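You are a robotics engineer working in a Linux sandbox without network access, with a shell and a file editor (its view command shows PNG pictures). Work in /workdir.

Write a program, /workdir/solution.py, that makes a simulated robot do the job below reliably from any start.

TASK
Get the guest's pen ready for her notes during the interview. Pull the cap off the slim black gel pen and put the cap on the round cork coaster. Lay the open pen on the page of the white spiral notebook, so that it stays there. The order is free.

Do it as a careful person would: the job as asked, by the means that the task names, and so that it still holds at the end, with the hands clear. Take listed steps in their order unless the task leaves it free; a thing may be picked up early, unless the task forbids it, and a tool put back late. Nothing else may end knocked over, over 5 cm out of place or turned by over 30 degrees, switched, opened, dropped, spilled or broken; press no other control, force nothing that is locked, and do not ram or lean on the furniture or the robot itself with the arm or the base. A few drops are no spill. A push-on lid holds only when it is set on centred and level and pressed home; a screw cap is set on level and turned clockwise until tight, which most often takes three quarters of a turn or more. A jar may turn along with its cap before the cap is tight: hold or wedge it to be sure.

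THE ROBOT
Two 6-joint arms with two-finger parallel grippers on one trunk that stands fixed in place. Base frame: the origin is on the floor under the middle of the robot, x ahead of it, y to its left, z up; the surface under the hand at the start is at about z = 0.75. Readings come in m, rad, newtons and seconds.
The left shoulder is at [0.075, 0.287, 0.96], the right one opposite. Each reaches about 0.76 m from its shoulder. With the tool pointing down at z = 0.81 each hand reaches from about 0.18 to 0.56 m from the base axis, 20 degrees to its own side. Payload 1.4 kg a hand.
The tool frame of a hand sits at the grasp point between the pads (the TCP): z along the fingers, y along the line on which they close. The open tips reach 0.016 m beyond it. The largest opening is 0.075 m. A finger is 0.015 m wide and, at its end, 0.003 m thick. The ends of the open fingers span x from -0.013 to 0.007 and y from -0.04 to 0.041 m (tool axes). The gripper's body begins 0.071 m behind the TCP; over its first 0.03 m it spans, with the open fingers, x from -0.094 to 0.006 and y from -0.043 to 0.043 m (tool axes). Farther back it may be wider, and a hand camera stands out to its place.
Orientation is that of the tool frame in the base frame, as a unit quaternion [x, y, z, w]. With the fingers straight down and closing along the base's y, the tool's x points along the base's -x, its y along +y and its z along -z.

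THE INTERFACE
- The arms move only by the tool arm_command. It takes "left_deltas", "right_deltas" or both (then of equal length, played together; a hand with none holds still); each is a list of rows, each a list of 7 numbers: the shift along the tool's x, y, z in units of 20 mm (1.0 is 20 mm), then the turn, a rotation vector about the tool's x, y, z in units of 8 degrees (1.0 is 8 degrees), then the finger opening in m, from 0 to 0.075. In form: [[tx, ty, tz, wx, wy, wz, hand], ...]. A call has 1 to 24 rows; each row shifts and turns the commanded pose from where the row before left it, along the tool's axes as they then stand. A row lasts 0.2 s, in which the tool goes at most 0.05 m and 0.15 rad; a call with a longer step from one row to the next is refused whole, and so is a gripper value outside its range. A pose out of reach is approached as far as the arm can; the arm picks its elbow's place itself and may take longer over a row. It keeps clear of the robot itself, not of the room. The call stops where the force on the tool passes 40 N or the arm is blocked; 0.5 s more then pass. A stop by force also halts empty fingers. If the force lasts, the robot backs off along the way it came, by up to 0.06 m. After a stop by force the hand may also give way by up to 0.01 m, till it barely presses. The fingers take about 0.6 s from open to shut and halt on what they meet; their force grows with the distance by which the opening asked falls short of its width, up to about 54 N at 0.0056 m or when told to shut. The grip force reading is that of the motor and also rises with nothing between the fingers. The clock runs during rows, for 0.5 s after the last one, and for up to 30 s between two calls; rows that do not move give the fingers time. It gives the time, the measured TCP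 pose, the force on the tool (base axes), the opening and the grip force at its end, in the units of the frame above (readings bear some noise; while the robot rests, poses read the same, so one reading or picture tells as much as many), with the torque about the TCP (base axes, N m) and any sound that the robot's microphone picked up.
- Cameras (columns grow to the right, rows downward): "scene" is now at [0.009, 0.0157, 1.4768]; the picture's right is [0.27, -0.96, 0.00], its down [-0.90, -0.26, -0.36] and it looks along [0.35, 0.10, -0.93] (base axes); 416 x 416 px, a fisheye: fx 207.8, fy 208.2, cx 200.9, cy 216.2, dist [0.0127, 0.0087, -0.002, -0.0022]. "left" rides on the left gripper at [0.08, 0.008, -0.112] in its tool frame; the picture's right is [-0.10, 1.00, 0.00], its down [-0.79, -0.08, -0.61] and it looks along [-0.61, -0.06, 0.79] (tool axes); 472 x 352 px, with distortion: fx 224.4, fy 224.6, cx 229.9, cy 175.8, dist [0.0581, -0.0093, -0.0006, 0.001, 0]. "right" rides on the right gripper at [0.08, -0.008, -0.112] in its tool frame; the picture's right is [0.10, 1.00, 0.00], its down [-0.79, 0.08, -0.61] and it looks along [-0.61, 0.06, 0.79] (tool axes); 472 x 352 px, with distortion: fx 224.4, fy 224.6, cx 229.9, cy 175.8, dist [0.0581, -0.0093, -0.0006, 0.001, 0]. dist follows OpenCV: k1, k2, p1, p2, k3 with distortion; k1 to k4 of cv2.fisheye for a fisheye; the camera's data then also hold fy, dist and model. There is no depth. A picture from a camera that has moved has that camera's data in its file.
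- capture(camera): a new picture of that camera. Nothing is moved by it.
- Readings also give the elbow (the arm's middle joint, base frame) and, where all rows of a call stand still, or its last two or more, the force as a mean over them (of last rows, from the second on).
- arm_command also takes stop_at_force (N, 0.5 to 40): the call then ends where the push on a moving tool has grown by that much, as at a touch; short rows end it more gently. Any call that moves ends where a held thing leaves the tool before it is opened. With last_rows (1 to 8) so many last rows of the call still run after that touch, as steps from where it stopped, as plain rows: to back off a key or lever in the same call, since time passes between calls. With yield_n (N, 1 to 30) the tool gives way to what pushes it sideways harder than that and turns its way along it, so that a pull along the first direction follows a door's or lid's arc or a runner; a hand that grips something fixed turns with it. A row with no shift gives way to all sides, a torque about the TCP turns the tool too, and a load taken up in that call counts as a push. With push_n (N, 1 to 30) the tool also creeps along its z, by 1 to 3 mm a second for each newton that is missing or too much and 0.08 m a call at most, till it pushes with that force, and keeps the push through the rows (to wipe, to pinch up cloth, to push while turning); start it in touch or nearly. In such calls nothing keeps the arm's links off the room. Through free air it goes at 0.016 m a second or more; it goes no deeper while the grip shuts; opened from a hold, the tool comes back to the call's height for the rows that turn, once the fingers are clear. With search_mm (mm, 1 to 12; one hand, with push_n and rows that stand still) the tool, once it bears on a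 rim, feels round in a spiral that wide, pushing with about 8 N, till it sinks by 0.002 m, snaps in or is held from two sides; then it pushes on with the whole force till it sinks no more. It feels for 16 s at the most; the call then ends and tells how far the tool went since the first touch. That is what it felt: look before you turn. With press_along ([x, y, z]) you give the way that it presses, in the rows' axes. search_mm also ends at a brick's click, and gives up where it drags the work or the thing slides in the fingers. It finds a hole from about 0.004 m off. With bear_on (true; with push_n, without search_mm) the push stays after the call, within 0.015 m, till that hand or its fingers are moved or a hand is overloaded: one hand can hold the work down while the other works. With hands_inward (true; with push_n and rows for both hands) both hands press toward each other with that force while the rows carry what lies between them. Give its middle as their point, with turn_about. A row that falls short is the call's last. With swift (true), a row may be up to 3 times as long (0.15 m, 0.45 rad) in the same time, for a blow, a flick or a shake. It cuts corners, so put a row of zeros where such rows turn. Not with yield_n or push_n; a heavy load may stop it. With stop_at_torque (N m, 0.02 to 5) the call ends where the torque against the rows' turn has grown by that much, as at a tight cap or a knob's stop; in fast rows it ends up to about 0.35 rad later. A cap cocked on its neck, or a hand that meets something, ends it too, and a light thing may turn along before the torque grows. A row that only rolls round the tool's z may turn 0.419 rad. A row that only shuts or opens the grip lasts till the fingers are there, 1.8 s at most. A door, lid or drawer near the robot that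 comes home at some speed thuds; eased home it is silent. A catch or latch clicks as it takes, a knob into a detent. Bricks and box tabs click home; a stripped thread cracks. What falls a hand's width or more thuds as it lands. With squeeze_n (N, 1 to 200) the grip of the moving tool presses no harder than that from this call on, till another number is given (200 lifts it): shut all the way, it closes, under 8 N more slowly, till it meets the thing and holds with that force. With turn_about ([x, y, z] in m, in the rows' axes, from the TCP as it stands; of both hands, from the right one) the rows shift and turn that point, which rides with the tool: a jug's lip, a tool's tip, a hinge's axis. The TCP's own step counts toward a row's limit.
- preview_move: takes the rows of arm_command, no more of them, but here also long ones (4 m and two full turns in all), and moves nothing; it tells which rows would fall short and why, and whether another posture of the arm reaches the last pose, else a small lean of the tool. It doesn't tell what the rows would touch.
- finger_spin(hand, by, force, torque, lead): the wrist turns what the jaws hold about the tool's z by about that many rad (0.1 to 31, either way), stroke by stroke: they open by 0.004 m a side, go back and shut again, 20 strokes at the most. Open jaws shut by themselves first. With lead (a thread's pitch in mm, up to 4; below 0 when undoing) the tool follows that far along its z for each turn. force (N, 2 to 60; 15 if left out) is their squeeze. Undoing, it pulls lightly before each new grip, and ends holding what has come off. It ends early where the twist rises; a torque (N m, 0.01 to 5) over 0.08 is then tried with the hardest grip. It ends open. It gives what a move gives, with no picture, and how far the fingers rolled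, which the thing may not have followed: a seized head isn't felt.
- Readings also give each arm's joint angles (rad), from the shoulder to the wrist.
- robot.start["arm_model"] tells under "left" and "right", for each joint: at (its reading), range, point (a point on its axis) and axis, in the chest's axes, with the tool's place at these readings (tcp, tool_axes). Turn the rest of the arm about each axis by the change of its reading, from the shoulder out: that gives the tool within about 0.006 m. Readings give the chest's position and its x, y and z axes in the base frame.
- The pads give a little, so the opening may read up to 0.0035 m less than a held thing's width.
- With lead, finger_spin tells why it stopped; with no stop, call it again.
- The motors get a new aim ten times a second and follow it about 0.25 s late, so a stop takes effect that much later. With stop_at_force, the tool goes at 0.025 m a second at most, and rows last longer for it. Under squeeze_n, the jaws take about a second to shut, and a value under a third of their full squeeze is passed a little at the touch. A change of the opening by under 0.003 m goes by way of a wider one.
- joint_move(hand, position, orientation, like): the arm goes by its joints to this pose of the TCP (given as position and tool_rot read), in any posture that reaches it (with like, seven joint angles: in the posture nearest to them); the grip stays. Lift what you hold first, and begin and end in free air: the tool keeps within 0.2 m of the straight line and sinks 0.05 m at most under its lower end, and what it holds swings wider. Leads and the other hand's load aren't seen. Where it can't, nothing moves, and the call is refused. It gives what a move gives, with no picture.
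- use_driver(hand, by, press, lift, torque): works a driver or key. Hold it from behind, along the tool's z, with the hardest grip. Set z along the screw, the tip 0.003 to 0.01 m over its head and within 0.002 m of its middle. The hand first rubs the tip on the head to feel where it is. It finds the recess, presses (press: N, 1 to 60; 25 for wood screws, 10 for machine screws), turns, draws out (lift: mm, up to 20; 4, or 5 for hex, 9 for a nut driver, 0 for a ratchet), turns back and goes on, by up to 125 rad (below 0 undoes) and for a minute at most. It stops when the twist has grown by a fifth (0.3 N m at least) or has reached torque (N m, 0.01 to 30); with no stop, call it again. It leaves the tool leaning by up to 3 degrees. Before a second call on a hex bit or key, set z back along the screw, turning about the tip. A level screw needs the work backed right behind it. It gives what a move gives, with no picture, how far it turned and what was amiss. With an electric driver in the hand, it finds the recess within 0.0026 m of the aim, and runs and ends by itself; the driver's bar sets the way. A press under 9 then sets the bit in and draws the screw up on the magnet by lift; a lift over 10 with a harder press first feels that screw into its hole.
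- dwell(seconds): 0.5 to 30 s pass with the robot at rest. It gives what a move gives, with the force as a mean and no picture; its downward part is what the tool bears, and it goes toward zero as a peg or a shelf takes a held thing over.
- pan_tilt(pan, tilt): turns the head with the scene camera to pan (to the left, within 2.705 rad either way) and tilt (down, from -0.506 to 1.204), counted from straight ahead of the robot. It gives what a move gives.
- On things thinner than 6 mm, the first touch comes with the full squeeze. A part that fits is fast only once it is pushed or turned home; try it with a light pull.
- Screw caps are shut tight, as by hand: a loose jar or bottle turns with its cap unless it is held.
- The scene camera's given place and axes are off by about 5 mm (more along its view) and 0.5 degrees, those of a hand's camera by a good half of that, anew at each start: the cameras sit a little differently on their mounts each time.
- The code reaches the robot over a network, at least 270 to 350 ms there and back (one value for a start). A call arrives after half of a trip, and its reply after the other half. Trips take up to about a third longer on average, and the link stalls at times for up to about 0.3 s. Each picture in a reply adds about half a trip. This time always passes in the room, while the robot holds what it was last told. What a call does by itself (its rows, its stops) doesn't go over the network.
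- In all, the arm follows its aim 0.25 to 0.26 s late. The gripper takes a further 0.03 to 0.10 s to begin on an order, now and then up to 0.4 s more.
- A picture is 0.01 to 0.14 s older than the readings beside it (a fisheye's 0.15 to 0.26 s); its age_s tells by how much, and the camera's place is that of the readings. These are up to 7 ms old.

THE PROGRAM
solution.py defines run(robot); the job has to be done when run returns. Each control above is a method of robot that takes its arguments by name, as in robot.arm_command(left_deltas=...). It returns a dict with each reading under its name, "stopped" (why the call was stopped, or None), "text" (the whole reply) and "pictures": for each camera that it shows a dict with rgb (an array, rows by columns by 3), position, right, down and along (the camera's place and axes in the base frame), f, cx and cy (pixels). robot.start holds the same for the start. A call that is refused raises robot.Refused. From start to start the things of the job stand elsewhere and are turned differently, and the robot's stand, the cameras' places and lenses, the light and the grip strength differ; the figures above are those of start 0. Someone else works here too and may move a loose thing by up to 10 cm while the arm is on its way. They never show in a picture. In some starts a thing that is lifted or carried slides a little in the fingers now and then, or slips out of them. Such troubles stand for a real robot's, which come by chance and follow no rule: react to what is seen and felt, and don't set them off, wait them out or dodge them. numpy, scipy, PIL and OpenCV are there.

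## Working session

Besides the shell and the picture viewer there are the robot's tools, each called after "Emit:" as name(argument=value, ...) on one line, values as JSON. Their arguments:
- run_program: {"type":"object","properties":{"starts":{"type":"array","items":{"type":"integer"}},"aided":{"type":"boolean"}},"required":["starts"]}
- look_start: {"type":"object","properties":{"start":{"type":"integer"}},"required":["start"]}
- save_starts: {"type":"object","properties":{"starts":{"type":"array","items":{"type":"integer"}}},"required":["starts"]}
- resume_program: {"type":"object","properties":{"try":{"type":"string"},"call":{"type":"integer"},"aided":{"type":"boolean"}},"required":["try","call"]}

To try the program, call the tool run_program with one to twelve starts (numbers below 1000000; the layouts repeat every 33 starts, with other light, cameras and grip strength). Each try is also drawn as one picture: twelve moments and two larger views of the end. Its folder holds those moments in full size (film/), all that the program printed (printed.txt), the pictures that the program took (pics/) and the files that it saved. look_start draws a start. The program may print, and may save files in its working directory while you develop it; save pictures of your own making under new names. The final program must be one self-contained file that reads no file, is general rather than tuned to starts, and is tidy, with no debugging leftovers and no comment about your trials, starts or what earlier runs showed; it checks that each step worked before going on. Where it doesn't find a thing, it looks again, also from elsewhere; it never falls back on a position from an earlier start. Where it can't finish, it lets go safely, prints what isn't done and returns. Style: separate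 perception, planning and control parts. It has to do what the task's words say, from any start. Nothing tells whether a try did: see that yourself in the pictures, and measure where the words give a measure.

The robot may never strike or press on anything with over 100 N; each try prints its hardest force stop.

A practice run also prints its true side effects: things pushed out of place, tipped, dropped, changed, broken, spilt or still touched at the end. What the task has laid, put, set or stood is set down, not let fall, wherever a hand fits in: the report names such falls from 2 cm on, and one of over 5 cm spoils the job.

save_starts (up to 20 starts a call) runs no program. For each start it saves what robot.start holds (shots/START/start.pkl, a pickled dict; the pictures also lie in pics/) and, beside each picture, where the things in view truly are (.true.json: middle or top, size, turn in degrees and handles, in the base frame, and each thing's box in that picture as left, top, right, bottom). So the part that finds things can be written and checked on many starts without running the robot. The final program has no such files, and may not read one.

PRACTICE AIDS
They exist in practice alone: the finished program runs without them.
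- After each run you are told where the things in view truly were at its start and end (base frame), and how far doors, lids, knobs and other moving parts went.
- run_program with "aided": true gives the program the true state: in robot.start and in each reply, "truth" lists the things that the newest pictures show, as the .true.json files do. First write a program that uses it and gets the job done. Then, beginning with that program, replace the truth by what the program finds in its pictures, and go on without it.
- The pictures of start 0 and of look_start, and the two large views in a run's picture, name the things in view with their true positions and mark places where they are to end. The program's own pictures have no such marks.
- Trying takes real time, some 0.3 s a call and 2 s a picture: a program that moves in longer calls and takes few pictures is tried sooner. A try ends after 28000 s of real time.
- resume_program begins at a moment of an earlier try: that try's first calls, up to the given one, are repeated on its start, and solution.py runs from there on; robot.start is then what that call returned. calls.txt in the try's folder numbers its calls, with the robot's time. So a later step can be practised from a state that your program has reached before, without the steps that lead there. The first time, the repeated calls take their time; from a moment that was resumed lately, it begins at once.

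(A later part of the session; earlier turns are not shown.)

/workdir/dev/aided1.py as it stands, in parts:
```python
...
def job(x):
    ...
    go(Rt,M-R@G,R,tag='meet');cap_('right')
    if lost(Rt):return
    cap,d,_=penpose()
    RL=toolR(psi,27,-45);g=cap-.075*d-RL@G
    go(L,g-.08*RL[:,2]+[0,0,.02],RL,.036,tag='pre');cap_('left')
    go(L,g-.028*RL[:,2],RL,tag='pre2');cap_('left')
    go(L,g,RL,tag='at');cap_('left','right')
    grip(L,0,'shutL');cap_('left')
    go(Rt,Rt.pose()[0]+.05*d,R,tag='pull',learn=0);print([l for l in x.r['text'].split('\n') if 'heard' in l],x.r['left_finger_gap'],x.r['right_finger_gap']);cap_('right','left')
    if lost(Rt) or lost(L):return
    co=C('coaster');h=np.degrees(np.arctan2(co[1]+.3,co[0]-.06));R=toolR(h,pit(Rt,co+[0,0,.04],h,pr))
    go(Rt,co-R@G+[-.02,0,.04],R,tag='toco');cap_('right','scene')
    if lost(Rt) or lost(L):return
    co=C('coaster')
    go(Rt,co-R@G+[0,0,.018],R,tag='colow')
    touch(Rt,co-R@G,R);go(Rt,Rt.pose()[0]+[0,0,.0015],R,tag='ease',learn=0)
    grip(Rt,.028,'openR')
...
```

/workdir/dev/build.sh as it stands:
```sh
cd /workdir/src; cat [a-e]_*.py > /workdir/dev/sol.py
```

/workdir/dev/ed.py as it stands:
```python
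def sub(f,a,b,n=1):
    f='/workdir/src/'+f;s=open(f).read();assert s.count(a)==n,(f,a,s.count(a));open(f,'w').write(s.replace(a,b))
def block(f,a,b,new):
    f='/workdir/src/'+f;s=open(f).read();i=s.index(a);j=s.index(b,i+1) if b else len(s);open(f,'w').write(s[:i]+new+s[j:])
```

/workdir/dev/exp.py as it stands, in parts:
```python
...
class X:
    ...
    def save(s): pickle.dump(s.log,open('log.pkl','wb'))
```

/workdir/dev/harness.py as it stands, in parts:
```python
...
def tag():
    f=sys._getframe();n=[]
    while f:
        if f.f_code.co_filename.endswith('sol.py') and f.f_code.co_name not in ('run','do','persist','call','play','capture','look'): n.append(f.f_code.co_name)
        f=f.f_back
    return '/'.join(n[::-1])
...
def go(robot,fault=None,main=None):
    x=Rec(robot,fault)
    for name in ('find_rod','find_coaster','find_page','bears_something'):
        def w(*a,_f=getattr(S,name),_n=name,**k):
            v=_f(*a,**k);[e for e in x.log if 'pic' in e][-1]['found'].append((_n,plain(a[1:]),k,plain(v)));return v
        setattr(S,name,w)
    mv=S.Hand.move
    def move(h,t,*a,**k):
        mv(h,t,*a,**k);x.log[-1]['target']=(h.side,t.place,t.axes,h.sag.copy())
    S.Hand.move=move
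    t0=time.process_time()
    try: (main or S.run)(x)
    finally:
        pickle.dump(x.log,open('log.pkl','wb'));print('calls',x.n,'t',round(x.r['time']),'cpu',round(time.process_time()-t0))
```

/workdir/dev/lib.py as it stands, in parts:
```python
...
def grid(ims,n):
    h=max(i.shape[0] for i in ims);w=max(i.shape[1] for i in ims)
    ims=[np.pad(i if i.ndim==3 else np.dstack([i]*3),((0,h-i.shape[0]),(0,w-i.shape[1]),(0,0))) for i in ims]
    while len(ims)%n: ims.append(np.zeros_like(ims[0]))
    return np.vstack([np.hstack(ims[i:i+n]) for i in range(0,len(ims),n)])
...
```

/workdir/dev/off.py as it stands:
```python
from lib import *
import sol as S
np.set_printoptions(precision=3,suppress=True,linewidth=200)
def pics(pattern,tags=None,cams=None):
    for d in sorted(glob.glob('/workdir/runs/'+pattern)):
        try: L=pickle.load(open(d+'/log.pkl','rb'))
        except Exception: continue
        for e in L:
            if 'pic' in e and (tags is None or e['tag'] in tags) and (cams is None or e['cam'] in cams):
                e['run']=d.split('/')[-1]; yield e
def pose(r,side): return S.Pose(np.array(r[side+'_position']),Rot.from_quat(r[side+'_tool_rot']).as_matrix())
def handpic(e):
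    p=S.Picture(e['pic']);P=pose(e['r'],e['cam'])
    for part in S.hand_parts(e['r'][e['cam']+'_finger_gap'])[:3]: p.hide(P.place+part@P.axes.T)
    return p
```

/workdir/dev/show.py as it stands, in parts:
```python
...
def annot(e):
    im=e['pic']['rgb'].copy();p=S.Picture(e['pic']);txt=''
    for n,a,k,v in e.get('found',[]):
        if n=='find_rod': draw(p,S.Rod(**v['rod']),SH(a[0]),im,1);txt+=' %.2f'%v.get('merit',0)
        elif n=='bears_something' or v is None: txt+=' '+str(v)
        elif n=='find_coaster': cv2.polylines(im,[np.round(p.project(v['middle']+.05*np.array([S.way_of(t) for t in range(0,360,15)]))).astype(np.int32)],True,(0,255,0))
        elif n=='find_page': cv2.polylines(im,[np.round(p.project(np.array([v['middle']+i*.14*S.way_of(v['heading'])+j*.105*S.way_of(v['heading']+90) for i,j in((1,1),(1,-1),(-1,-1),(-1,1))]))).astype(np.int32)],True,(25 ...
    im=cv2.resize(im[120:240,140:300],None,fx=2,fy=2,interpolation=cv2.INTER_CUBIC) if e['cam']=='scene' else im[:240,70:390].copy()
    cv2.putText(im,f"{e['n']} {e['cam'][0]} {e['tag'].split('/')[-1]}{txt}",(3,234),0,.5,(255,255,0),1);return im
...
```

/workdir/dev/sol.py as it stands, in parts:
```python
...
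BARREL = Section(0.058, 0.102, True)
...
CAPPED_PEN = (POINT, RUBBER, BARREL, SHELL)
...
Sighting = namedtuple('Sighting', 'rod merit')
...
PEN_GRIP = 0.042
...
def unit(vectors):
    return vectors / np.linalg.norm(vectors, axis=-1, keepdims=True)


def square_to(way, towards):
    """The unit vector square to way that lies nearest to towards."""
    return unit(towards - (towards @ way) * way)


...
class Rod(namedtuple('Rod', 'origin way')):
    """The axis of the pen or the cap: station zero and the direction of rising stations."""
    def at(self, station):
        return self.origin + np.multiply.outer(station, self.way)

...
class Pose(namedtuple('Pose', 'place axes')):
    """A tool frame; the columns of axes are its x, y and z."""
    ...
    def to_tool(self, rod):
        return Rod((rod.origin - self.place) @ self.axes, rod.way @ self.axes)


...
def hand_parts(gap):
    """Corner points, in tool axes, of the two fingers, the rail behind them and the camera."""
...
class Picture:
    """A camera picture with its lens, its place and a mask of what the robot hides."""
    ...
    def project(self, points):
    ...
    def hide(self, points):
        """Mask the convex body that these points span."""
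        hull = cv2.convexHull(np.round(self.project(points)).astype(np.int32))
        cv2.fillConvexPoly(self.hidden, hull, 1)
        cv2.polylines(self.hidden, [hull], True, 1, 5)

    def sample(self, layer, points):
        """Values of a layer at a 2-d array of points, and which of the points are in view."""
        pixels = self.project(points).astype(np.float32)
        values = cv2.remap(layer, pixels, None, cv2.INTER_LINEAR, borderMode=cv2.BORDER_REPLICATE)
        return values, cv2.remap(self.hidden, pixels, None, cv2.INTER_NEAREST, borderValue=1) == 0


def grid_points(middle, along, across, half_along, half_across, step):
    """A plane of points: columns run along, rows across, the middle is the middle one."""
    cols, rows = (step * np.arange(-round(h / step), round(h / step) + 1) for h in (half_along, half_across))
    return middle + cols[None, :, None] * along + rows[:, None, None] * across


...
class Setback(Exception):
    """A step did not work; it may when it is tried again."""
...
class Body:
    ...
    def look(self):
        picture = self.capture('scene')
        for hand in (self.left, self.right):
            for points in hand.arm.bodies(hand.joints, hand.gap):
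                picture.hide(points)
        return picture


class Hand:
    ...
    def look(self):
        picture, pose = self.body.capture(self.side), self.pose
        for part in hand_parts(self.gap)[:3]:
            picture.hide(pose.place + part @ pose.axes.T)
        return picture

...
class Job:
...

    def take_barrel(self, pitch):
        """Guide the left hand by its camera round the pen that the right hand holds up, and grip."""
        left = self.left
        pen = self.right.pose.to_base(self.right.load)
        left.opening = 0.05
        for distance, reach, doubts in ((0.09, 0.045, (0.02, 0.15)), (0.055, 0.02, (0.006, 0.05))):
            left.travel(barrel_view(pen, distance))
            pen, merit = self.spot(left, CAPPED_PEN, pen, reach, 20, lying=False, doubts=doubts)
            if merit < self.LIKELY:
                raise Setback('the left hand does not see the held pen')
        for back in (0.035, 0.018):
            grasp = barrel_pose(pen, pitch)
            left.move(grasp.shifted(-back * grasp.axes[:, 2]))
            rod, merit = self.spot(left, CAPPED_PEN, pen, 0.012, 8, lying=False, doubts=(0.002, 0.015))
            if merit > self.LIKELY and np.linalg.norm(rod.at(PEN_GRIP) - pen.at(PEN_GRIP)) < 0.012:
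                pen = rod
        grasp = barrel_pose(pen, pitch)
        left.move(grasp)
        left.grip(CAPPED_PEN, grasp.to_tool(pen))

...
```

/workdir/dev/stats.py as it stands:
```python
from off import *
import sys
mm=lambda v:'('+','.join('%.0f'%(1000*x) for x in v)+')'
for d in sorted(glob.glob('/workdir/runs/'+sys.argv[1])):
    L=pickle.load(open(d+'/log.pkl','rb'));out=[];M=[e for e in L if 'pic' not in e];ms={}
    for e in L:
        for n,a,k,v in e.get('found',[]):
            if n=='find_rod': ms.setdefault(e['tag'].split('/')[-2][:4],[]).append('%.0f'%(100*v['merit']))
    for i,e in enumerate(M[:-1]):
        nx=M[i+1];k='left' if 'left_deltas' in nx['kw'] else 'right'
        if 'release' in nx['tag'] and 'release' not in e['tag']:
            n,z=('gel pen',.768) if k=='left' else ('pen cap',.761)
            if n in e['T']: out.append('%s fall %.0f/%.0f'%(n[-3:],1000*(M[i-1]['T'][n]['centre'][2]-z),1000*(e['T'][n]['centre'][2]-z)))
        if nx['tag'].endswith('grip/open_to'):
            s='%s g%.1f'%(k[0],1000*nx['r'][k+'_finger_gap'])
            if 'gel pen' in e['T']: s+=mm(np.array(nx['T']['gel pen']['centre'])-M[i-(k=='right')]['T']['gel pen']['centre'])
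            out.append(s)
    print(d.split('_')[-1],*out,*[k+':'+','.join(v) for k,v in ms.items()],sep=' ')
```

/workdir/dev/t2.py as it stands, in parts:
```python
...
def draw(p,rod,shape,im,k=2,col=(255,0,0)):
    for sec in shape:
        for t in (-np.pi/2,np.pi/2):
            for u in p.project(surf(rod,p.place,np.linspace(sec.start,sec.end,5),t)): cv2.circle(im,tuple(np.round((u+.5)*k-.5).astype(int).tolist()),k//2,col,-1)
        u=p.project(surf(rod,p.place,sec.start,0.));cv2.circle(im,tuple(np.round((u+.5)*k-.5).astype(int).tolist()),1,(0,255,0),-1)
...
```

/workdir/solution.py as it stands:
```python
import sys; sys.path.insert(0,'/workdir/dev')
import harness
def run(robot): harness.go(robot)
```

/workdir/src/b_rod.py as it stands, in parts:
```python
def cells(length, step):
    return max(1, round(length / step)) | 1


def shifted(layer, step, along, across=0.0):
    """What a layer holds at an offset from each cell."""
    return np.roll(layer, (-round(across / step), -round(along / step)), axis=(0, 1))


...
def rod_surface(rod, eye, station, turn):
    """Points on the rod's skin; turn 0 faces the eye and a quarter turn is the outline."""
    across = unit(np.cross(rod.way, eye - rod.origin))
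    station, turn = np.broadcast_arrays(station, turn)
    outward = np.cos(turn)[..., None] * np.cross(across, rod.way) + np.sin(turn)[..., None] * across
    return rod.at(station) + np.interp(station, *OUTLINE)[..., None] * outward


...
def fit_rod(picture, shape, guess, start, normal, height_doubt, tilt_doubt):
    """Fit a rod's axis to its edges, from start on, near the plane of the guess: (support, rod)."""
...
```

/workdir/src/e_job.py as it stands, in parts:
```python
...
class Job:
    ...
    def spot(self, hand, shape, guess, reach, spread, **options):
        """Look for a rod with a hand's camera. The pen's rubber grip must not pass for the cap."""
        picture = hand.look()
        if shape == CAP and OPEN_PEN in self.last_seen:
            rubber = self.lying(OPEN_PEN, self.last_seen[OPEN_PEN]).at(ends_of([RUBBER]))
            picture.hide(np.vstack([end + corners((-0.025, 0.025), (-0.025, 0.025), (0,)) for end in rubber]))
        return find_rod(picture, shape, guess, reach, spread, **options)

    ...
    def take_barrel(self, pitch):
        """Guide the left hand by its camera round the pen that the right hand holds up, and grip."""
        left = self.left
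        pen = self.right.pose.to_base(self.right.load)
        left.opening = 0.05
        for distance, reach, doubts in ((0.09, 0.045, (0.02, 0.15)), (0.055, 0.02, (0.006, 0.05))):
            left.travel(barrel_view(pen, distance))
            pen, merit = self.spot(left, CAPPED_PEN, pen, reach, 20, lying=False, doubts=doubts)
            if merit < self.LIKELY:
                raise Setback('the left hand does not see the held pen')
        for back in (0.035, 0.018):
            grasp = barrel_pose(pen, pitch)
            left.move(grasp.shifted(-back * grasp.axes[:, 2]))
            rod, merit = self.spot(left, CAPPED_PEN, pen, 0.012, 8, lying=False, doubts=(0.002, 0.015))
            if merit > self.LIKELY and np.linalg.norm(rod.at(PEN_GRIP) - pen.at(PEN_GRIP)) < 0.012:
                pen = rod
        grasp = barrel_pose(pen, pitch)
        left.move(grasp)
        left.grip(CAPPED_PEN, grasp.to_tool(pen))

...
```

View /workdir/runs/011_start21/film.png

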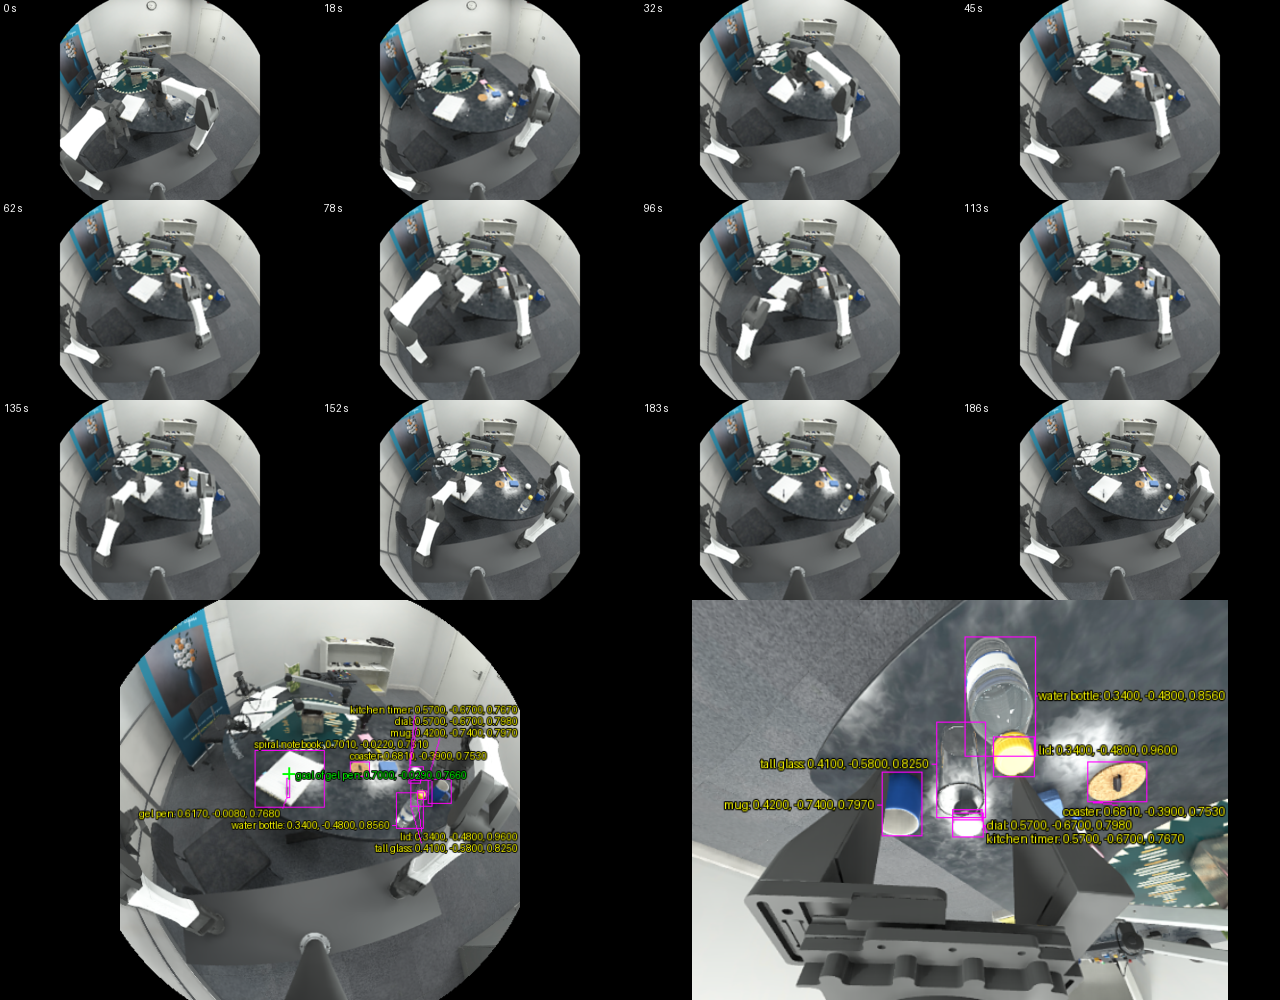

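```bash
cd /workdir; cat > dev/tilt.py <<'E'
from off import *
import sys
from scipy.spatial.transform import Rotation as R
for d in sorted(glob.glob('/workdir/runs/'+sys.argv[1])):
    L=pickle.load(open(d+'/log.pkl','rb'));M=[e for e in L if 'pic' not in e];out=[]
    for i,e in enumerate(M[:-1]):
        nx=M[i+1]
        lab=None
        if 'left_deltas' in nx['kw'] and 'grip' in nx['tag']: lab='pre'
        elif 'left_deltas' in e['kw'] and 'grip' in e['tag']: lab='grip'
        elif e['tag']=='uncap/move': lab='pull'
        elif 'left_deltas' in e['kw'] and 'make_room' in e['tag']: lab='hov'
        elif 'left_deltas' in nx['kw'] and 'release' in nx['tag'] and 'release' not in e['tag']: lab='rel'
        if lab:
            t=e['T']['gel pen'];r=e['r'];A=R.from_quat(r['left_tool_rot']).as_matrix();v=(np.array(t['centre'])-r['left_position'])@A*1000
            out.append('%s t%d (%.0f,%.0f,%.0f)'%(lab,t['tilt'],*v)+(' p%.0f r%.0f z%.0f'%(np.degrees(np.arcsin(-A[2,0])),np.degrees(np.arcsin(A[2,1])),1000*t['centre'][2]-768) if lab=='rel' else ''))
    print(d.split('_')[-1],*out,sep=' | ')
E
python dev/tilt.py '011*'; python dev/tilt.py '010*'; python dev/show.py 011_start10 20:90
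```

```text
start10 | pre t89 (-14,20,8) | grip t88 (-14,23,7) | pull t89 (-15,24,7) | hov t99 (1,10,7) | rel t99 (-1,11,7) p32 r0 z18
start13 | pre t96 (-4,-12,10) | grip t96 (-5,-11,9) | pull t96 (-4,-11,10) | hov t84 (-15,-11,1) | rel t83 (-16,-8,1) p37 r0 z10
start14 | pre t95 (-2,-12,-5) | grip t94 (-3,-9,-5) | pull t95 (-3,-10,-5) | hov t86 (-9,-7,-6) | rel t86 (-9,-5,-5) p37 r0 z15
start15 | pre t98 (-7,-1,15) | grip t98 (-7,-1,15) | pull t98 (-8,-1,15) | hov t91 (-12,-5,14) | rel t91 (-13,-3,15) p32 r0 z5
start16 | pre t95 (-1,-7,4) | grip t95 (-3,-9,4) | pull t94 (-4,-9,3) | hov t85 (-7,-8,0) | rel t84 (-8,-7,0) p36 r0 z10
start18 | pre t95 (-0,-6,-2) | grip t96 (-1,-9,-2) | pull t96 (-3,-8,-2) | hov t90 (-6,-8,-1) | rel t90 (-6,-7,-1) p32 r-0 z10
start20 | pre t97 (-20,5,32) | grip t98 (-20,1,31) | pull t98 (-21,1,31) | hov t97 (-20,-4,29) | rel t96 (-20,-3,29) p33 r-8 z6
start21 | pre t91 (-11,17,19) | grip t91 (-10,16,19) | pull t92 (-10,16,19) | hov t94 (-2,5,17) | rel t95 (-2,5,17) p35 r-8 z8
start29 | pre t88 (-12,30,30) | grip t89 (-13,23,31) | pull t89 (-13,23,32) | hov t92 (2,4,26) | rel t92 (2,5,26) p37 r0 z2
start9 | pre t93 (-3,1,5) | grip t93 (-3,-0,5) | pull t94 (-5,2,5) | hov t92 (-5,-3,4) | rel t92 (-5,-2,5) p32 r0 z10
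start12 | pre t93 (-11,-1,9) | grip t92 (-11,0,8) | pull t92 (-12,1,9) | hov t90 (-12,-3,9) | rel t89 (-12,-1,9) p33 r0 z13
start19 | pre t91 (-7,8,12) | grip t91 (-7,6,12) | pull t91 (-9,8,12) | hov t89 (-5,-0,10) | rel t88 (-4,1,12) p37 r-0 z11
start23 | pre t90 (-9,18,18) | grip t90 (-9,16,18) | pull t90 (-11,17,18) | hov t90 (-1,4,18) | rel t90 (-1,6,18) p36 r-0 z7
start26 | pre t93 (-8,22,7) | grip t93 (-10,18,7) | pull t94 (-9,18,7) | hov t97 (5,6,7) | rel t98 (5,8,9) p32 r0 z15
start7 | pre t90 (-7,6,11) | grip t90 (-7,5,11) | pull t91 (-9,7,11) | hov t93 (-7,-1,10) | rel t93 (-6,1,11) p32 r0 z12
start8 | pre t94 (-14,5,7) | grip t94 (-13,5,6) | pull t93 (-14,5,7) | hov t93 (-11,-0,9) | rel t93 (-11,2,10) p24 r0 z17
11
```

View /workdir/m.png

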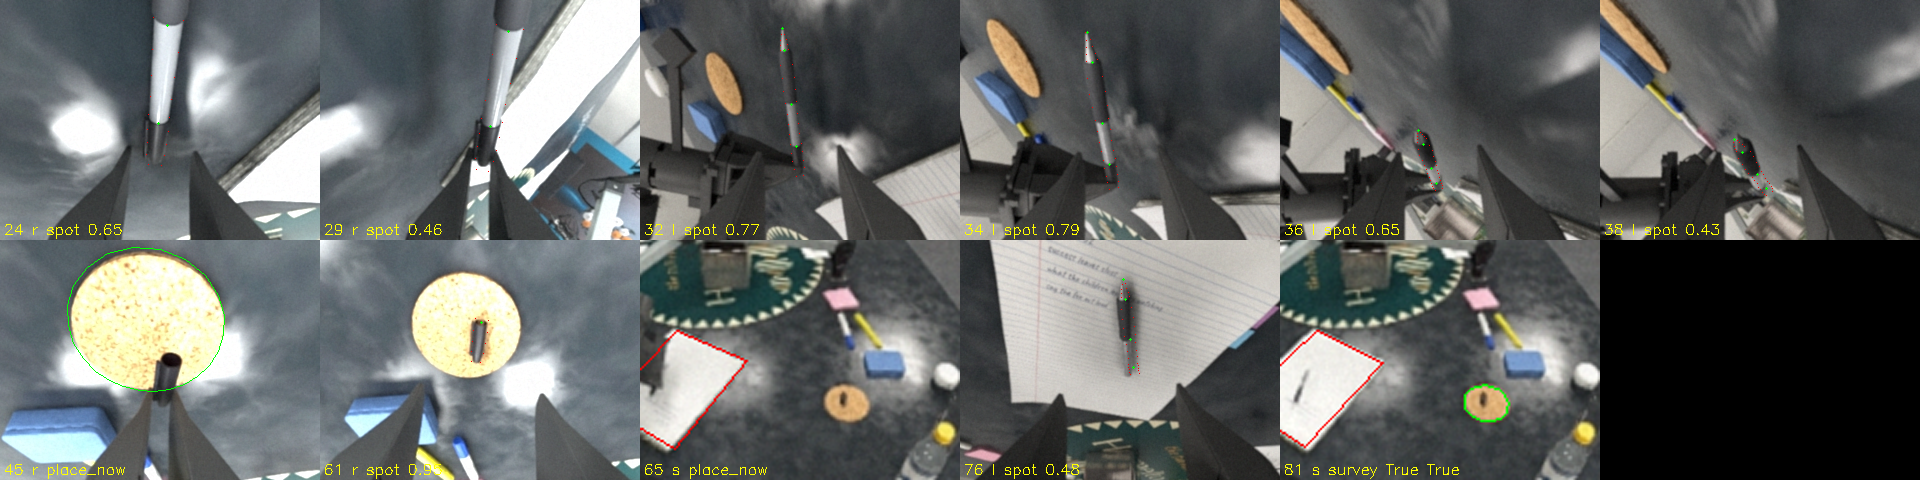

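```bash
cd /workdir; cat > dev/depth.py <<'E'
from show import *
import sys
from scipy.spatial.transform import Rotation as R
ims=[]
for d in sorted(glob.glob('/workdir/runs/'+sys.argv[1])):
    L=pickle.load(open(d+'/log.pkl','rb'));M=[e for e in L if 'pic' not in e]
    P=[e for e in L if 'pic' in e and 'take_barrel' in e['tag']][-4:]
    pose=lambda e:S.Pose(np.array(e['r']['left_position']),R.from_quat(e['r']['left_tool_rot']).as_matrix())
    g=[e for e in M if 'take_barrel/grip' in e['tag']][-1]
    out=[]
    for e in P:
        v=e['found'][0][3];rod=pose(g).to_tool(S.Rod(**v['rod']));s=-rod.origin[0]/rod.way[0]
        out.append('s%.0f z%.0f p%.0f m%.0f'%(1000*s,1000*rod.at(s)[2],np.degrees(np.arcsin(rod.way[2])),100*v['merit']))
    i=[i for i,e in enumerate(M) if 'release' in e['tag'] and 'left_deltas' in e['kw']][0];t=M[i-1]['T']['gel pen']
    print(d.split('_')[-1],*out,'fall %.0f tilt %d'%(1000*t['centre'][2]-768,t['tilt']),sep=' | ')
    e=P[-1];im=e['pic']['rgb'].copy();p=S.Picture(e['pic']);q=pose(e);gap=e['r']['left_finger_gap']
    c=p.project(q.place).astype(int);im=cv2.resize(im,None,fx=3,fy=3,interpolation=cv2.INTER_CUBIC)
    for sy in (1,-1):
        for x in (.007,-.008):
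            u=p.project(q.place+q.axes@[x,sy*gap/2,.016]);cv2.circle(im,tuple(np.round(u*3+1).astype(int)),2,(255,0,0),-1)
    for k,col in ((-1,(0,255,0)),(-3,(0,128,255))):
      rod=S.Rod(**P[k]['found'][0][3]['rod'])
      for s in (0,.058,.102): cv2.circle(im,tuple(np.round(p.project(rod.at(s))*3+1).astype(int)),2,col,-1)
    im=im[max(0,3*c[1]-180):,3*c[0]-190:3*c[0]+190][:270].copy();cv2.putText(im,d.split('_')[-1],(3,14),0,.5,(255,255,0),1);ims.append(im)
save(grid(ims,5),'/workdir/m.png')
E
python dev/depth.py '011*'
```

```text
start10 | s43 z8 p32 m77 | s44 z9 p32 m79 | s18 z7 p32 m65 | s17 z7 p33 m43 | fall 18 tilt 99
start13 | s51 z5 p29 m71 | s47 z1 p29 m72 | s49 z8 p31 m70 | s40 z8 p32 m77 | fall 10 tilt 83
start14 | s57 z5 p31 m75 | s57 z6 p30 m75 | s53 z8 p31 m52 | s42 z9 p32 m69 | fall 15 tilt 86
start15 | s48 z7 p29 m76 | s50 z5 p30 m78 | s49 z10 p32 m76 | s43 z10 p32 m80 | fall 5 tilt 91
start16 | s52 z5 p29 m78 | s52 z4 p30 m77 | s50 z9 p32 m69 | s42 z8 p32 m72 | fall 10 tilt 84
start18 | s55 z6 p29 m75 | s56 z6 p30 m78 | s49 z8 p31 m54 | s43 z10 p32 m73 | fall 10 tilt 90
start20 | s29 z1 p37 m79 | s30 z7 p32 m66 | s39 z8 p32 m58 | s41 z8 p32 m55 | fall 6 tilt 96
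start21 | s43 z11 p32 m73 | s46 z13 p33 m78 | s40 z12 p33 m49 | s46 z11 p33 m54 | fall 8 tilt 95
start29 | s39 z8 p31 m79 | s44 z10 p31 m85 | s44 z11 p32 m80 | s56 z13 p32 m45 | fall 2 tilt 92
start9 | s52 z7 p30 m74 | s54 z8 p30 m72 | s44 z11 p32 m74 | s42 z10 p32 m72 | fall 10 tilt 92
```

View /workdir/m.png

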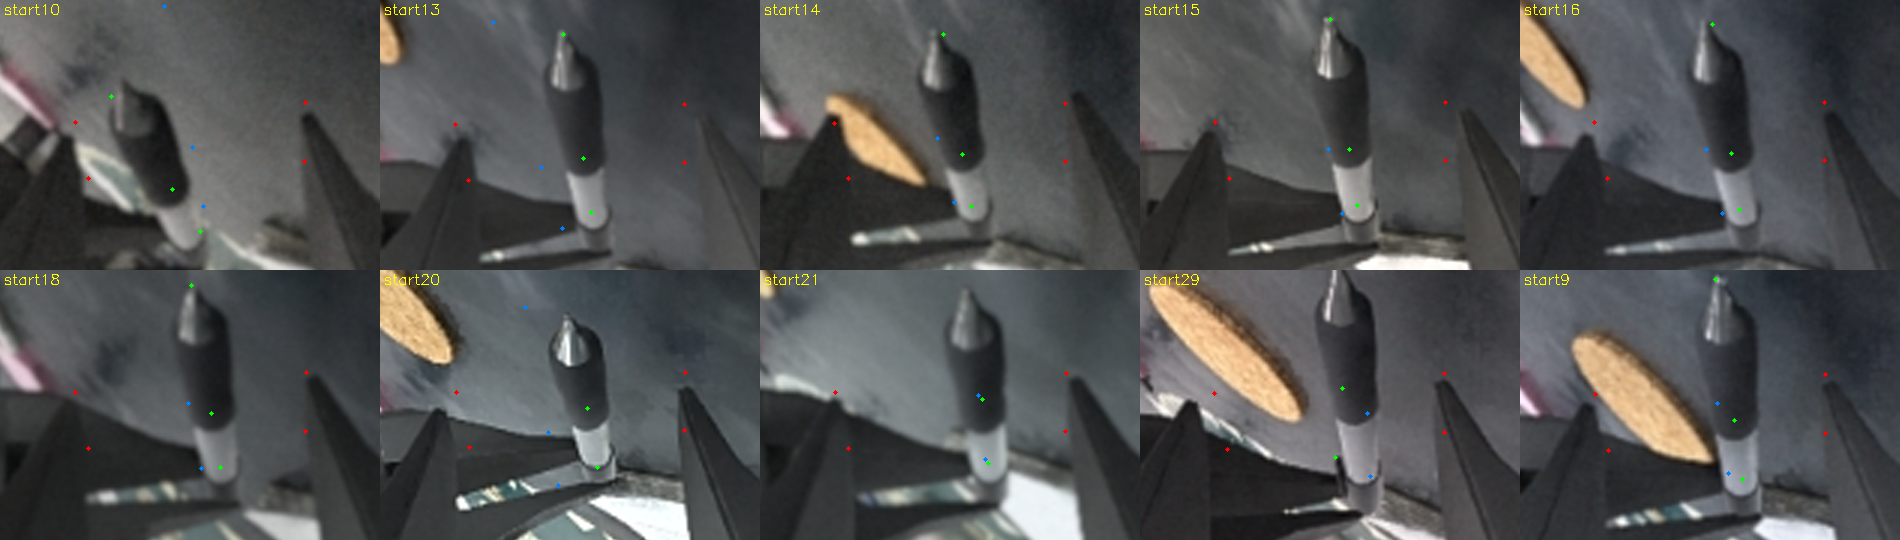

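```bash
cd /workdir; cat > dev/t5.py <<'E'
from show import *
import sys,time
from scipy.spatial.transform import Rotation as R
ims=[];rows=[]
pose=lambda e:S.Pose(np.array(e['r']['left_position']),R.from_quat(e['r']['left_tool_rot']).as_matrix())
def pic(e):
    p=S.Picture(e['pic']);q=pose(e)
    for part in S.hand_parts(e['r']['left_finger_gap'])[:3]: p.hide(q.place+part@q.axes.T)
    return p
for d in sorted(sum([glob.glob('/workdir/runs/'+a) for a in sys.argv[1].split(',')],[])):
    L=pickle.load(open(d+'/log.pkl','rb'));M=[e for e in L if 'pic' not in e]
    P=[e for e in L if 'pic' in e and 'take_barrel' in e['tag']][-4:]
    g=[e for e in M if 'take_barrel/grip' in e['tag']][-1]
    pen=S.Rod(**P[1]['found'][0][3]['rod']);out=[]
    for e in P[2:]:
        p=pic(e);old=pen
        pen,m=eval(sys.argv[2])
        rod=pose(g).to_tool(pen);s=-rod.origin[0]/rod.way[0]
        out.append('s%.0f z%.0f p%.0f m%.0f d%.0f'%(1000*s,1000*rod.at(s)[2],np.degrees(np.arcsin(rod.way[2])),100*m,1000*np.linalg.norm(pen.at(.042)-old.at(.042))))
        im=cv2.resize(e['pic']['rgb'],None,fx=2,fy=2,interpolation=cv2.INTER_CUBIC);draw(p,pen,S.CAPPED_PEN,im,2)
        c=(2*p.project(pen.at(.04))).astype(int);im=im[max(0,c[1]-95):,max(0,c[0]-58):][:180,:116].copy();cv2.putText(im,d.split('start')[-1],(3,14),0,.5,(255,255,0),1);ims.append(im)
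    i=[i for i,e in enumerate(M) if 'release' in e['tag'] and 'left_deltas' in e['kw']][0];t=M[i-1]['T']['gel pen']
    print(d.split('_')[-1],*out,'fall %.0f tilt %d'%(1000*t['centre'][2]-768,t['tilt']),sep=' | ')
save(grid(ims,16),'/workdir/m.png')
E
python dev/t5.py '010*,011*' 'S.find_rod(p,S.CAPPED_PEN,pen,.012,8,lying=False,doubts=(.008,.05))'
```

```text
start12 | s45 z-1 p27 m64 d4 | s51 z0 p25 m60 d6 | fall 13 tilt 89
start19 | s45 z9 p33 m75 d9 | s36 z9 p33 m67 d9 | fall 11 tilt 88
start23 | s43 z5 p32 m76 d5 | s43 z-0 p28 m60 d7 | fall 7 tilt 90
start26 | s47 z-3 p30 m56 d10 | s39 z-24 p29 m54 d19 | fall 15 tilt 98
start7 | s48 z7 p32 m76 d5 | s42 z4 p28 m62 d5 | fall 12 tilt 93
start8 | s42 z5 p24 m73 d6 | s43 z6 p24 m73 d1 | fall 17 tilt 93
start10 | s26 z-1 p34 m68 d17 | s26 z-1 p34 m49 d0 | fall 18 tilt 99
start13 | s45 z12 p31 m74 d15 | s40 z9 p32 m77 d5 | fall 10 tilt 83
start14 | s47 z6 p28 m57 d12 | s57 z-1 p27 m63 d15 | fall 15 tilt 86
start15 | s49 z10 p33 m79 d6 | s40 z10 p33 m60 d9 | fall 5 tilt 91
start16 | s46 z13 p32 m72 d14 | s44 z7 p32 m73 d5 | fall 10 tilt 84
start18 | s50 z5 p29 m53 d7 | s56 z8 p29 m50 d6 | fall 10 tilt 90
start20 | s28 z13 p38 m81 d11 | s24 z14 p38 m69 d5 | fall 6 tilt 96
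start21 | s50 z4 p28 m49 d10 | s47 z10 p33 m53 d7 | fall 8 tilt 95
start29 | s44 z12 p32 m80 d6 | s48 z11 p33 m78 d5 | fall 2 tilt 92
start9 | s45 z11 p33 m76 d10 | s41 z7 p28 m60 d5 | fall 10 tilt 92
```

View /workdir/m.png

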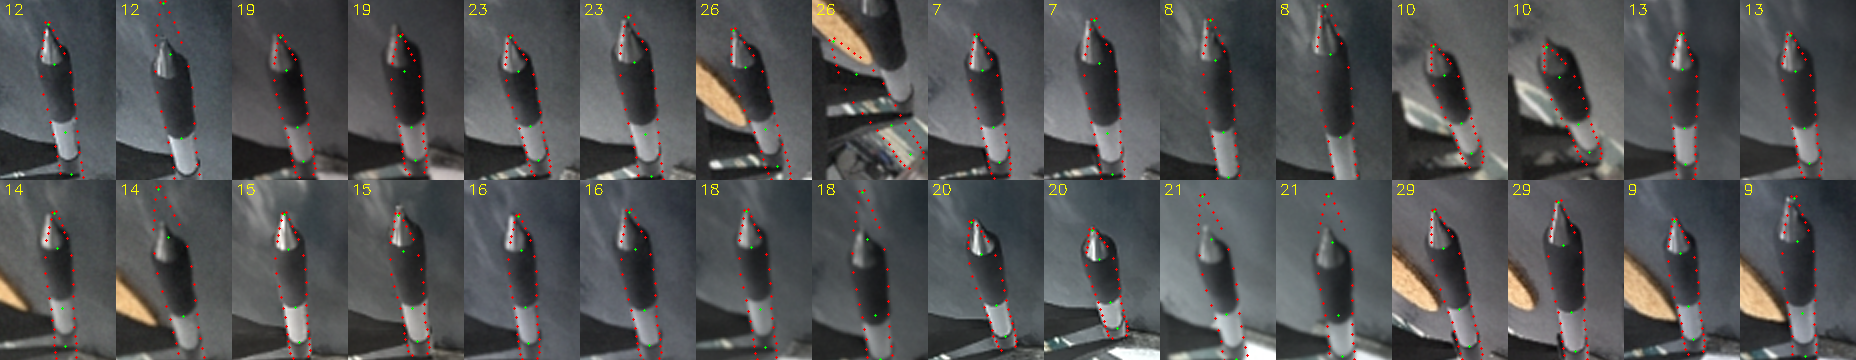

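```bash
cd /workdir; cat >> src/b_rod.py <<'E'
def track_pen(picture, pen):
    """Follow a pen that is seen nearly end-on, by the ring where its rubber meets the barrel."""
    step, reach = 0.0005, 0.016
    ring = rod_surface(pen, picture.place, BARREL.start, 0.0)
    ray = unit(ring - picture.place)
    along = square_to(ray, pen.way)
    points = grid_points(ring, along, np.cross(ray, along), reach + 0.02, reach + 0.01, step)
    tone, seen = picture.sample(picture.tone, points)
    core, fine = (cv2.blur(tone, (cells(0.004, step), cells(width, step))) for width in (0.008, 0.002))
    light = np.minimum(shifted(core, step, 0.002), shifted(core, step, 0.006))
    dark = np.max([shifted(core, step, -back) for back in (0.0025, 0.008, 0.014)], axis=0)
    flanks = sum(np.tanh(np.abs(shifted(fine, step, 0.003, side * 0.0035) - shifted(fine, step, 0.003, side * 0.0065))
                         / 0.4) for side in (1, -1))
    evidence = (0.7 * np.tanh(light - dark) + 0.15 * flanks) * (seen & (np.linalg.norm(points - ring, axis=2) < reach))
    cell = np.unravel_index(evidence.argmax(), evidence.shape)
    start = Rod(pen.origin + points[cell] - ring, pen.way)
    _, rod = fit_rod(picture, CAPPED_PEN, start, start, square_to(pen.way, -ray), 0.002, 0.02)
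    return Sighting(rod, float(evidence[cell]))


E
sh dev/build.sh; python dev/t5.py '010*,011*' 'S.track_pen(p,pen)'
```

```text
start12 | s48 z4 p31 m61 d2 | s47 z3 p31 m66 d1 | fall 13 tilt 89
start19 | s51 z5 p30 m59 d1 | s50 z3 p30 m73 d4 | fall 11 tilt 88
start23 | s47 z5 p30 m51 d2 | s46 z3 p30 m61 d3 | fall 7 tilt 90
start26 | s48 z2 p31 m59 d7 | s49 z3 p31 m66 d2 | fall 15 tilt 98
start7 | s52 z5 p30 m53 d2 | s50 z3 p30 m60 d4 | fall 12 tilt 93
start8 | s46 z2 p23 m67 d0 | s47 z3 p23 m67 d1 | fall 17 tilt 93
start10 | s33 z-3 p32 m56 d13 | s34 z-1 p32 m69 d2 | fall 18 tilt 99
start13 | s53 z7 p29 m63 d10 | s49 z3 p29 m64 d4 | fall 10 tilt 83
start14 | s56 z4 p30 m57 d4 | s54 z2 p30 m63 d3 | fall 15 tilt 86
start15 | s52 z8 p30 m66 d4 | s50 z5 p30 m71 d3 | fall 5 tilt 91
start16 | s55 z6 p30 m54 d4 | s51 z3 p30 m61 d4 | fall 10 tilt 84
start18 | s56 z6 p30 m60 d4 | s54 z4 p30 m69 d3 | fall 10 tilt 90
start20 | s35 z13 p32 m69 d10 | s35 z13 p32 m70 d3 | fall 6 tilt 96
start21 | s43 z9 p33 m58 d4 | s42 z8 p33 m74 d3 | fall 8 tilt 95
start29 | s45 z11 p31 m56 d5 | s47 z13 p31 m53 d2 | fall 2 tilt 92
start9 | s52 z6 p30 m60 d3 | s50 z4 p30 m69 d3 | fall 10 tilt 92
```

View /workdir/m.png

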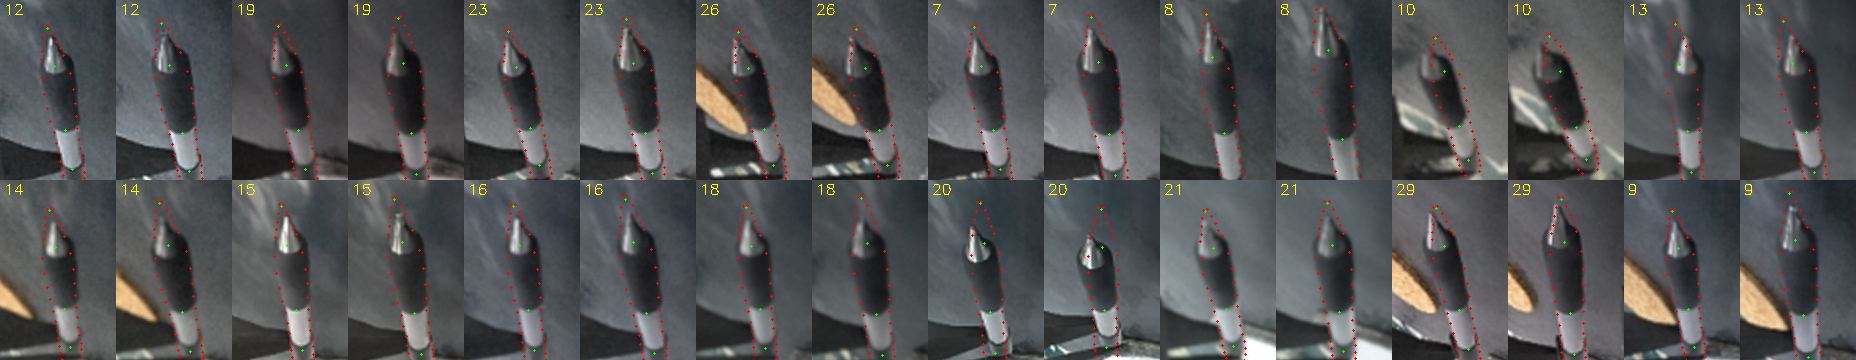

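```bash
cd /workdir/dev; python - <<'E'
from ed import *
sub('b_rod.py','''    start = Rod(pen.origin + points[cell] - ring, pen.way)
    _, rod = fit_rod(picture, CAPPED_PEN, start, start, square_to(pen.way, -ray), 0.002, 0.02)
    return Sighting(rod, float(evidence[cell]))
''','''    return Sighting(Rod(pen.origin + points[cell] - ring, pen.way), float(evidence[cell]))
''')
sub('e_job.py','''            rod, merit = self.spot(left, CAPPED_PEN, pen, 0.012, 8, lying=False, doubts=(0.002, 0.015))
            if merit > self.LIKELY and np.linalg.norm(rod.at(PEN_GRIP) - pen.at(PEN_GRIP)) < 0.012:
                pen = rod
''','''            pen, merit = track_pen(left.look(), pen)
            if merit < self.EXPECTED:
                raise Setback('the held pen is not between the left fingers')
''')
E
sh build.sh; cd ..;  python dev/t5.py '010*,011*' 'S.track_pen(p,pen)'; cat dev/off.py dev/t2.py | head -60; ls dev
```

```text
start12 | s48 z4 p31 m61 d2 | s47 z3 p31 m66 d1 | fall 13 tilt 89
start19 | s51 z5 p30 m59 d1 | s50 z3 p30 m73 d4 | fall 11 tilt 88
start23 | s47 z5 p30 m51 d2 | s46 z3 p30 m61 d3 | fall 7 tilt 90
start26 | s48 z2 p31 m59 d7 | s49 z3 p31 m66 d2 | fall 15 tilt 98
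start7 | s52 z5 p30 m53 d2 | s50 z3 p30 m60 d4 | fall 12 tilt 93
start8 | s46 z2 p23 m67 d1 | s47 z3 p23 m67 d1 | fall 17 tilt 93
start10 | s33 z-3 p32 m56 d13 | s34 z-1 p32 m69 d2 | fall 18 tilt 99
start13 | s53 z7 p29 m63 d10 | s49 z3 p29 m64 d4 | fall 10 tilt 83
start14 | s56 z4 p30 m57 d4 | s54 z2 p30 m63 d3 | fall 15 tilt 86
start15 | s52 z8 p30 m66 d4 | s50 z5 p30 m71 d3 | fall 5 tilt 91
start16 | s55 z6 p30 m54 d4 | s51 z3 p30 m61 d4 | fall 10 tilt 84
start18 | s56 z6 p30 m60 d4 | s54 z4 p30 m69 d3 | fall 10 tilt 90
start20 | s35 z13 p32 m69 d10 | s35 z13 p32 m70 d3 | fall 6 tilt 96
start21 | s43 z9 p33 m58 d4 | s42 z8 p33 m74 d3 | fall 8 tilt 95
start29 | s45 z11 p31 m56 d5 | s47 z13 p31 m53 d2 | fall 2 tilt 92
start9 | s52 z6 p30 m60 d3 | s50 z4 p30 m69 d3 | fall 10 tilt 92
from lib import *
import sol as S
np.set_printoptions(precision=3,suppress=True,linewidth=200)
def pics(pattern,tags=None,cams=None):
    for d in sorted(glob.glob('/workdir/runs/'+pattern)):
        try: L=pickle.load(open(d+'/log.pkl','rb'))
        except Exception: continue
        for e in L:
            if 'pic' in e and (tags is None or e['tag'] in tags) and (cams is None or e['cam'] in cams):
                e['run']=d.split('/')[-1]; yield e
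def pose(r,side): return S.Pose(np.array(r[side+'_position']),Rot.from_quat(r[side+'_tool_rot']).as_matrix())
def handpic(e):
    p=S.Picture(e['pic']);P=pose(e['r'],e['cam'])
    for part in S.hand_parts(e['r'][e['cam']+'_finger_gap'])[:3]: p.hide(P.place+part@P.axes.T)
    return p
from t1 import *
def surf(rod,eye,station,turn):
    across=S.unit(np.cross(rod.way,eye-rod.origin));facing=np.cross(across,rod.way)
    station,turn=np.broadcast_arrays(station,turn);radius=np.interp(station,*S.OUTLINE)[...,None]
    return rod.at(station)+radius*(np.cos(turn)[...,None]*facing+np.sin(turn)[...,None]*across)
def draw(p,rod,shape,im,k=2,col=(255,0,0)):
    for sec in shape:
        for t in (-np.pi/2,np.pi/2):
            for u in p.project(surf(rod,p.place,np.linspace(sec.start,sec.end,5),t)): cv2.circle(im,tuple(np.round((u+.5)*k-.5).astype(int).tolist()),k//2,col,-1)
        u=p.project(surf(rod,p.place,sec.start,0.));cv2.circle(im,tuple(np.round((u+.5)*k-.5).astype(int).tolist()),1,(0,255,0),-1)
if __name__=='__main__':
  ims=[];last=None
  for e in pics('007*',sys.argv[1].split(',')):
    if e['cam']=='scene' or (e['tag']=='at' and e['cam']=='right'):continue
    p=handpic(e);t=trod(e);t0=time.time();P=pose(e['r'],e['cam'])
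    v,f=S.find_rod(p,S.CAPPED_PEN,t,.04,16,e['cam']=='right')
    s=.13 if e['cam']=='right' else .05
    print(('\n'+e['run'][4:]) if e['run']!=last else '','| %.2f %.0f'%v,np.round(1000*(f.at(s)-t.at(s))).astype(int),np.round(np.degrees(f.way-t.way)).astype(int),end='');last=e['run']
    im=cv2.resize(e['pic']['rgb'],None,fx=2,fy=2,interpolation=cv2.INTER_CUBIC);draw(p,f,S.CAPPED_PEN,im);ims.append(im[:360,400:560] if e['cam']=='right' else im[:400,340:540])
  print(time.time()-t0);save(grid(ims,12 if e['cam']=='right' else 9),'/workdir/m.png')
__pycache__
aided1.py
build.sh
ctl0.py
depth.py
ed.py
exp.py
final.py
fr.py
fr2.py
harness.py
kin.py
lib.py
off.py
plain.py
sheet.py
show.py
sol.py
stats.py
t1.py
t2.py
t3.py
t4.py
t5.py
tilt.py
tr.py
```

```bash
cd /workdir/dev; cat > faults.py <<'E'
import sys,pickle,glob,json; sys.path.insert(0,'/workdir/dev')
import numpy as np, harness
def which(robot):
    tab=json.load(open('/workdir/dev/startkeys.json'));p=np.r_[robot.start['left_position'],robot.start['right_position']]
    return min(tab,key=lambda k:np.abs(np.array(tab[k])-p).max())
F={'A':('make_room/move','right',0.0),'B':('make_room/hover/move','left',0.0),'b':('make_room/hover/move','left',0.35),'C':('hold_up/move','right',0.5),
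   'D':('uncap/move','right',None),'F':('lay/hover/move','right',0.35),'f':('lay/hover/move','right',0.15),'P':('lay/move','left',0.0)}
def run(robot):
    todo=list(json.load(open('/workdir/dev/plan.json')).get(which(robot),''));print('faults',todo)
    def fault(rec,name,kw,tag):
        for f in todo:
            t,side,share=F[f];k=side+'_deltas'
            if tag.endswith(t) and k in kw and rec.r[side+'_finger_gap']<.02:
                todo.remove(f);rows=[list(r) for r in kw[k]]
                if share is None:
                    rows=[[0]*6+[.02]]*3+[r[:6]+[.02] for r in rows]+[[0]*7]*4
                else:
                    rows+=[[0]*7 for _ in range(max(0,min(24,int(share*len(rows))+9)-len(rows)))]
                    i=int(share*len(kw[k]))
                    for r in rows[i:i+4]: r[6]=.022
                return {k:rows[:24]}
    harness.go(robot,fault)
E
python - <<'E'
import pickle,glob,json
t={}
for f in glob.glob('/workdir/shots/*/start.pkl'):
    s=pickle.load(open(f,'rb'));t[f.split('/')[-2]]=list(map(float,list(s['left_position'])+list(s['right_position'])))
json.dump(t,open('/workdir/dev/startkeys.json','w'));print(len(t),t['0'],t['33'])
json.dump({'22':'A','24':'B','25':'b','27':'C','30':'D','31':'F','32':'AB'},open('/workdir/dev/plan.json','w'))
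E
sed -i "s/('find_rod','find_coaster'/('find_rod','track_pen','find_coaster'/" harness.py
python - <<'E'
s=open('/workdir/dev/show.py').read()
s=s.replace("        elif n=='bears_something'","        elif n=='track_pen': draw(p,S.Rod(**v['rod']),S.CAPPED_PEN,im,1);txt+=' %.2f'%v['merit']\n        elif n=='bears_something'")
open('/workdir/dev/show.py','w').write(s)
s=open('/workdir/dev/stats.py').read().replace("if n=='find_rod':","if n in('find_rod','track_pen'):");open('/workdir/dev/stats.py','w').write(s)
E
cp faults.py ../solution.py
```

```text
40 [0.2559, 0.0984, 1.0066, 0.2936, -0.1567, 0.9874] [0.3165, 0.1009, 0.9526, 0.3498, -0.1817, 0.9299]
```

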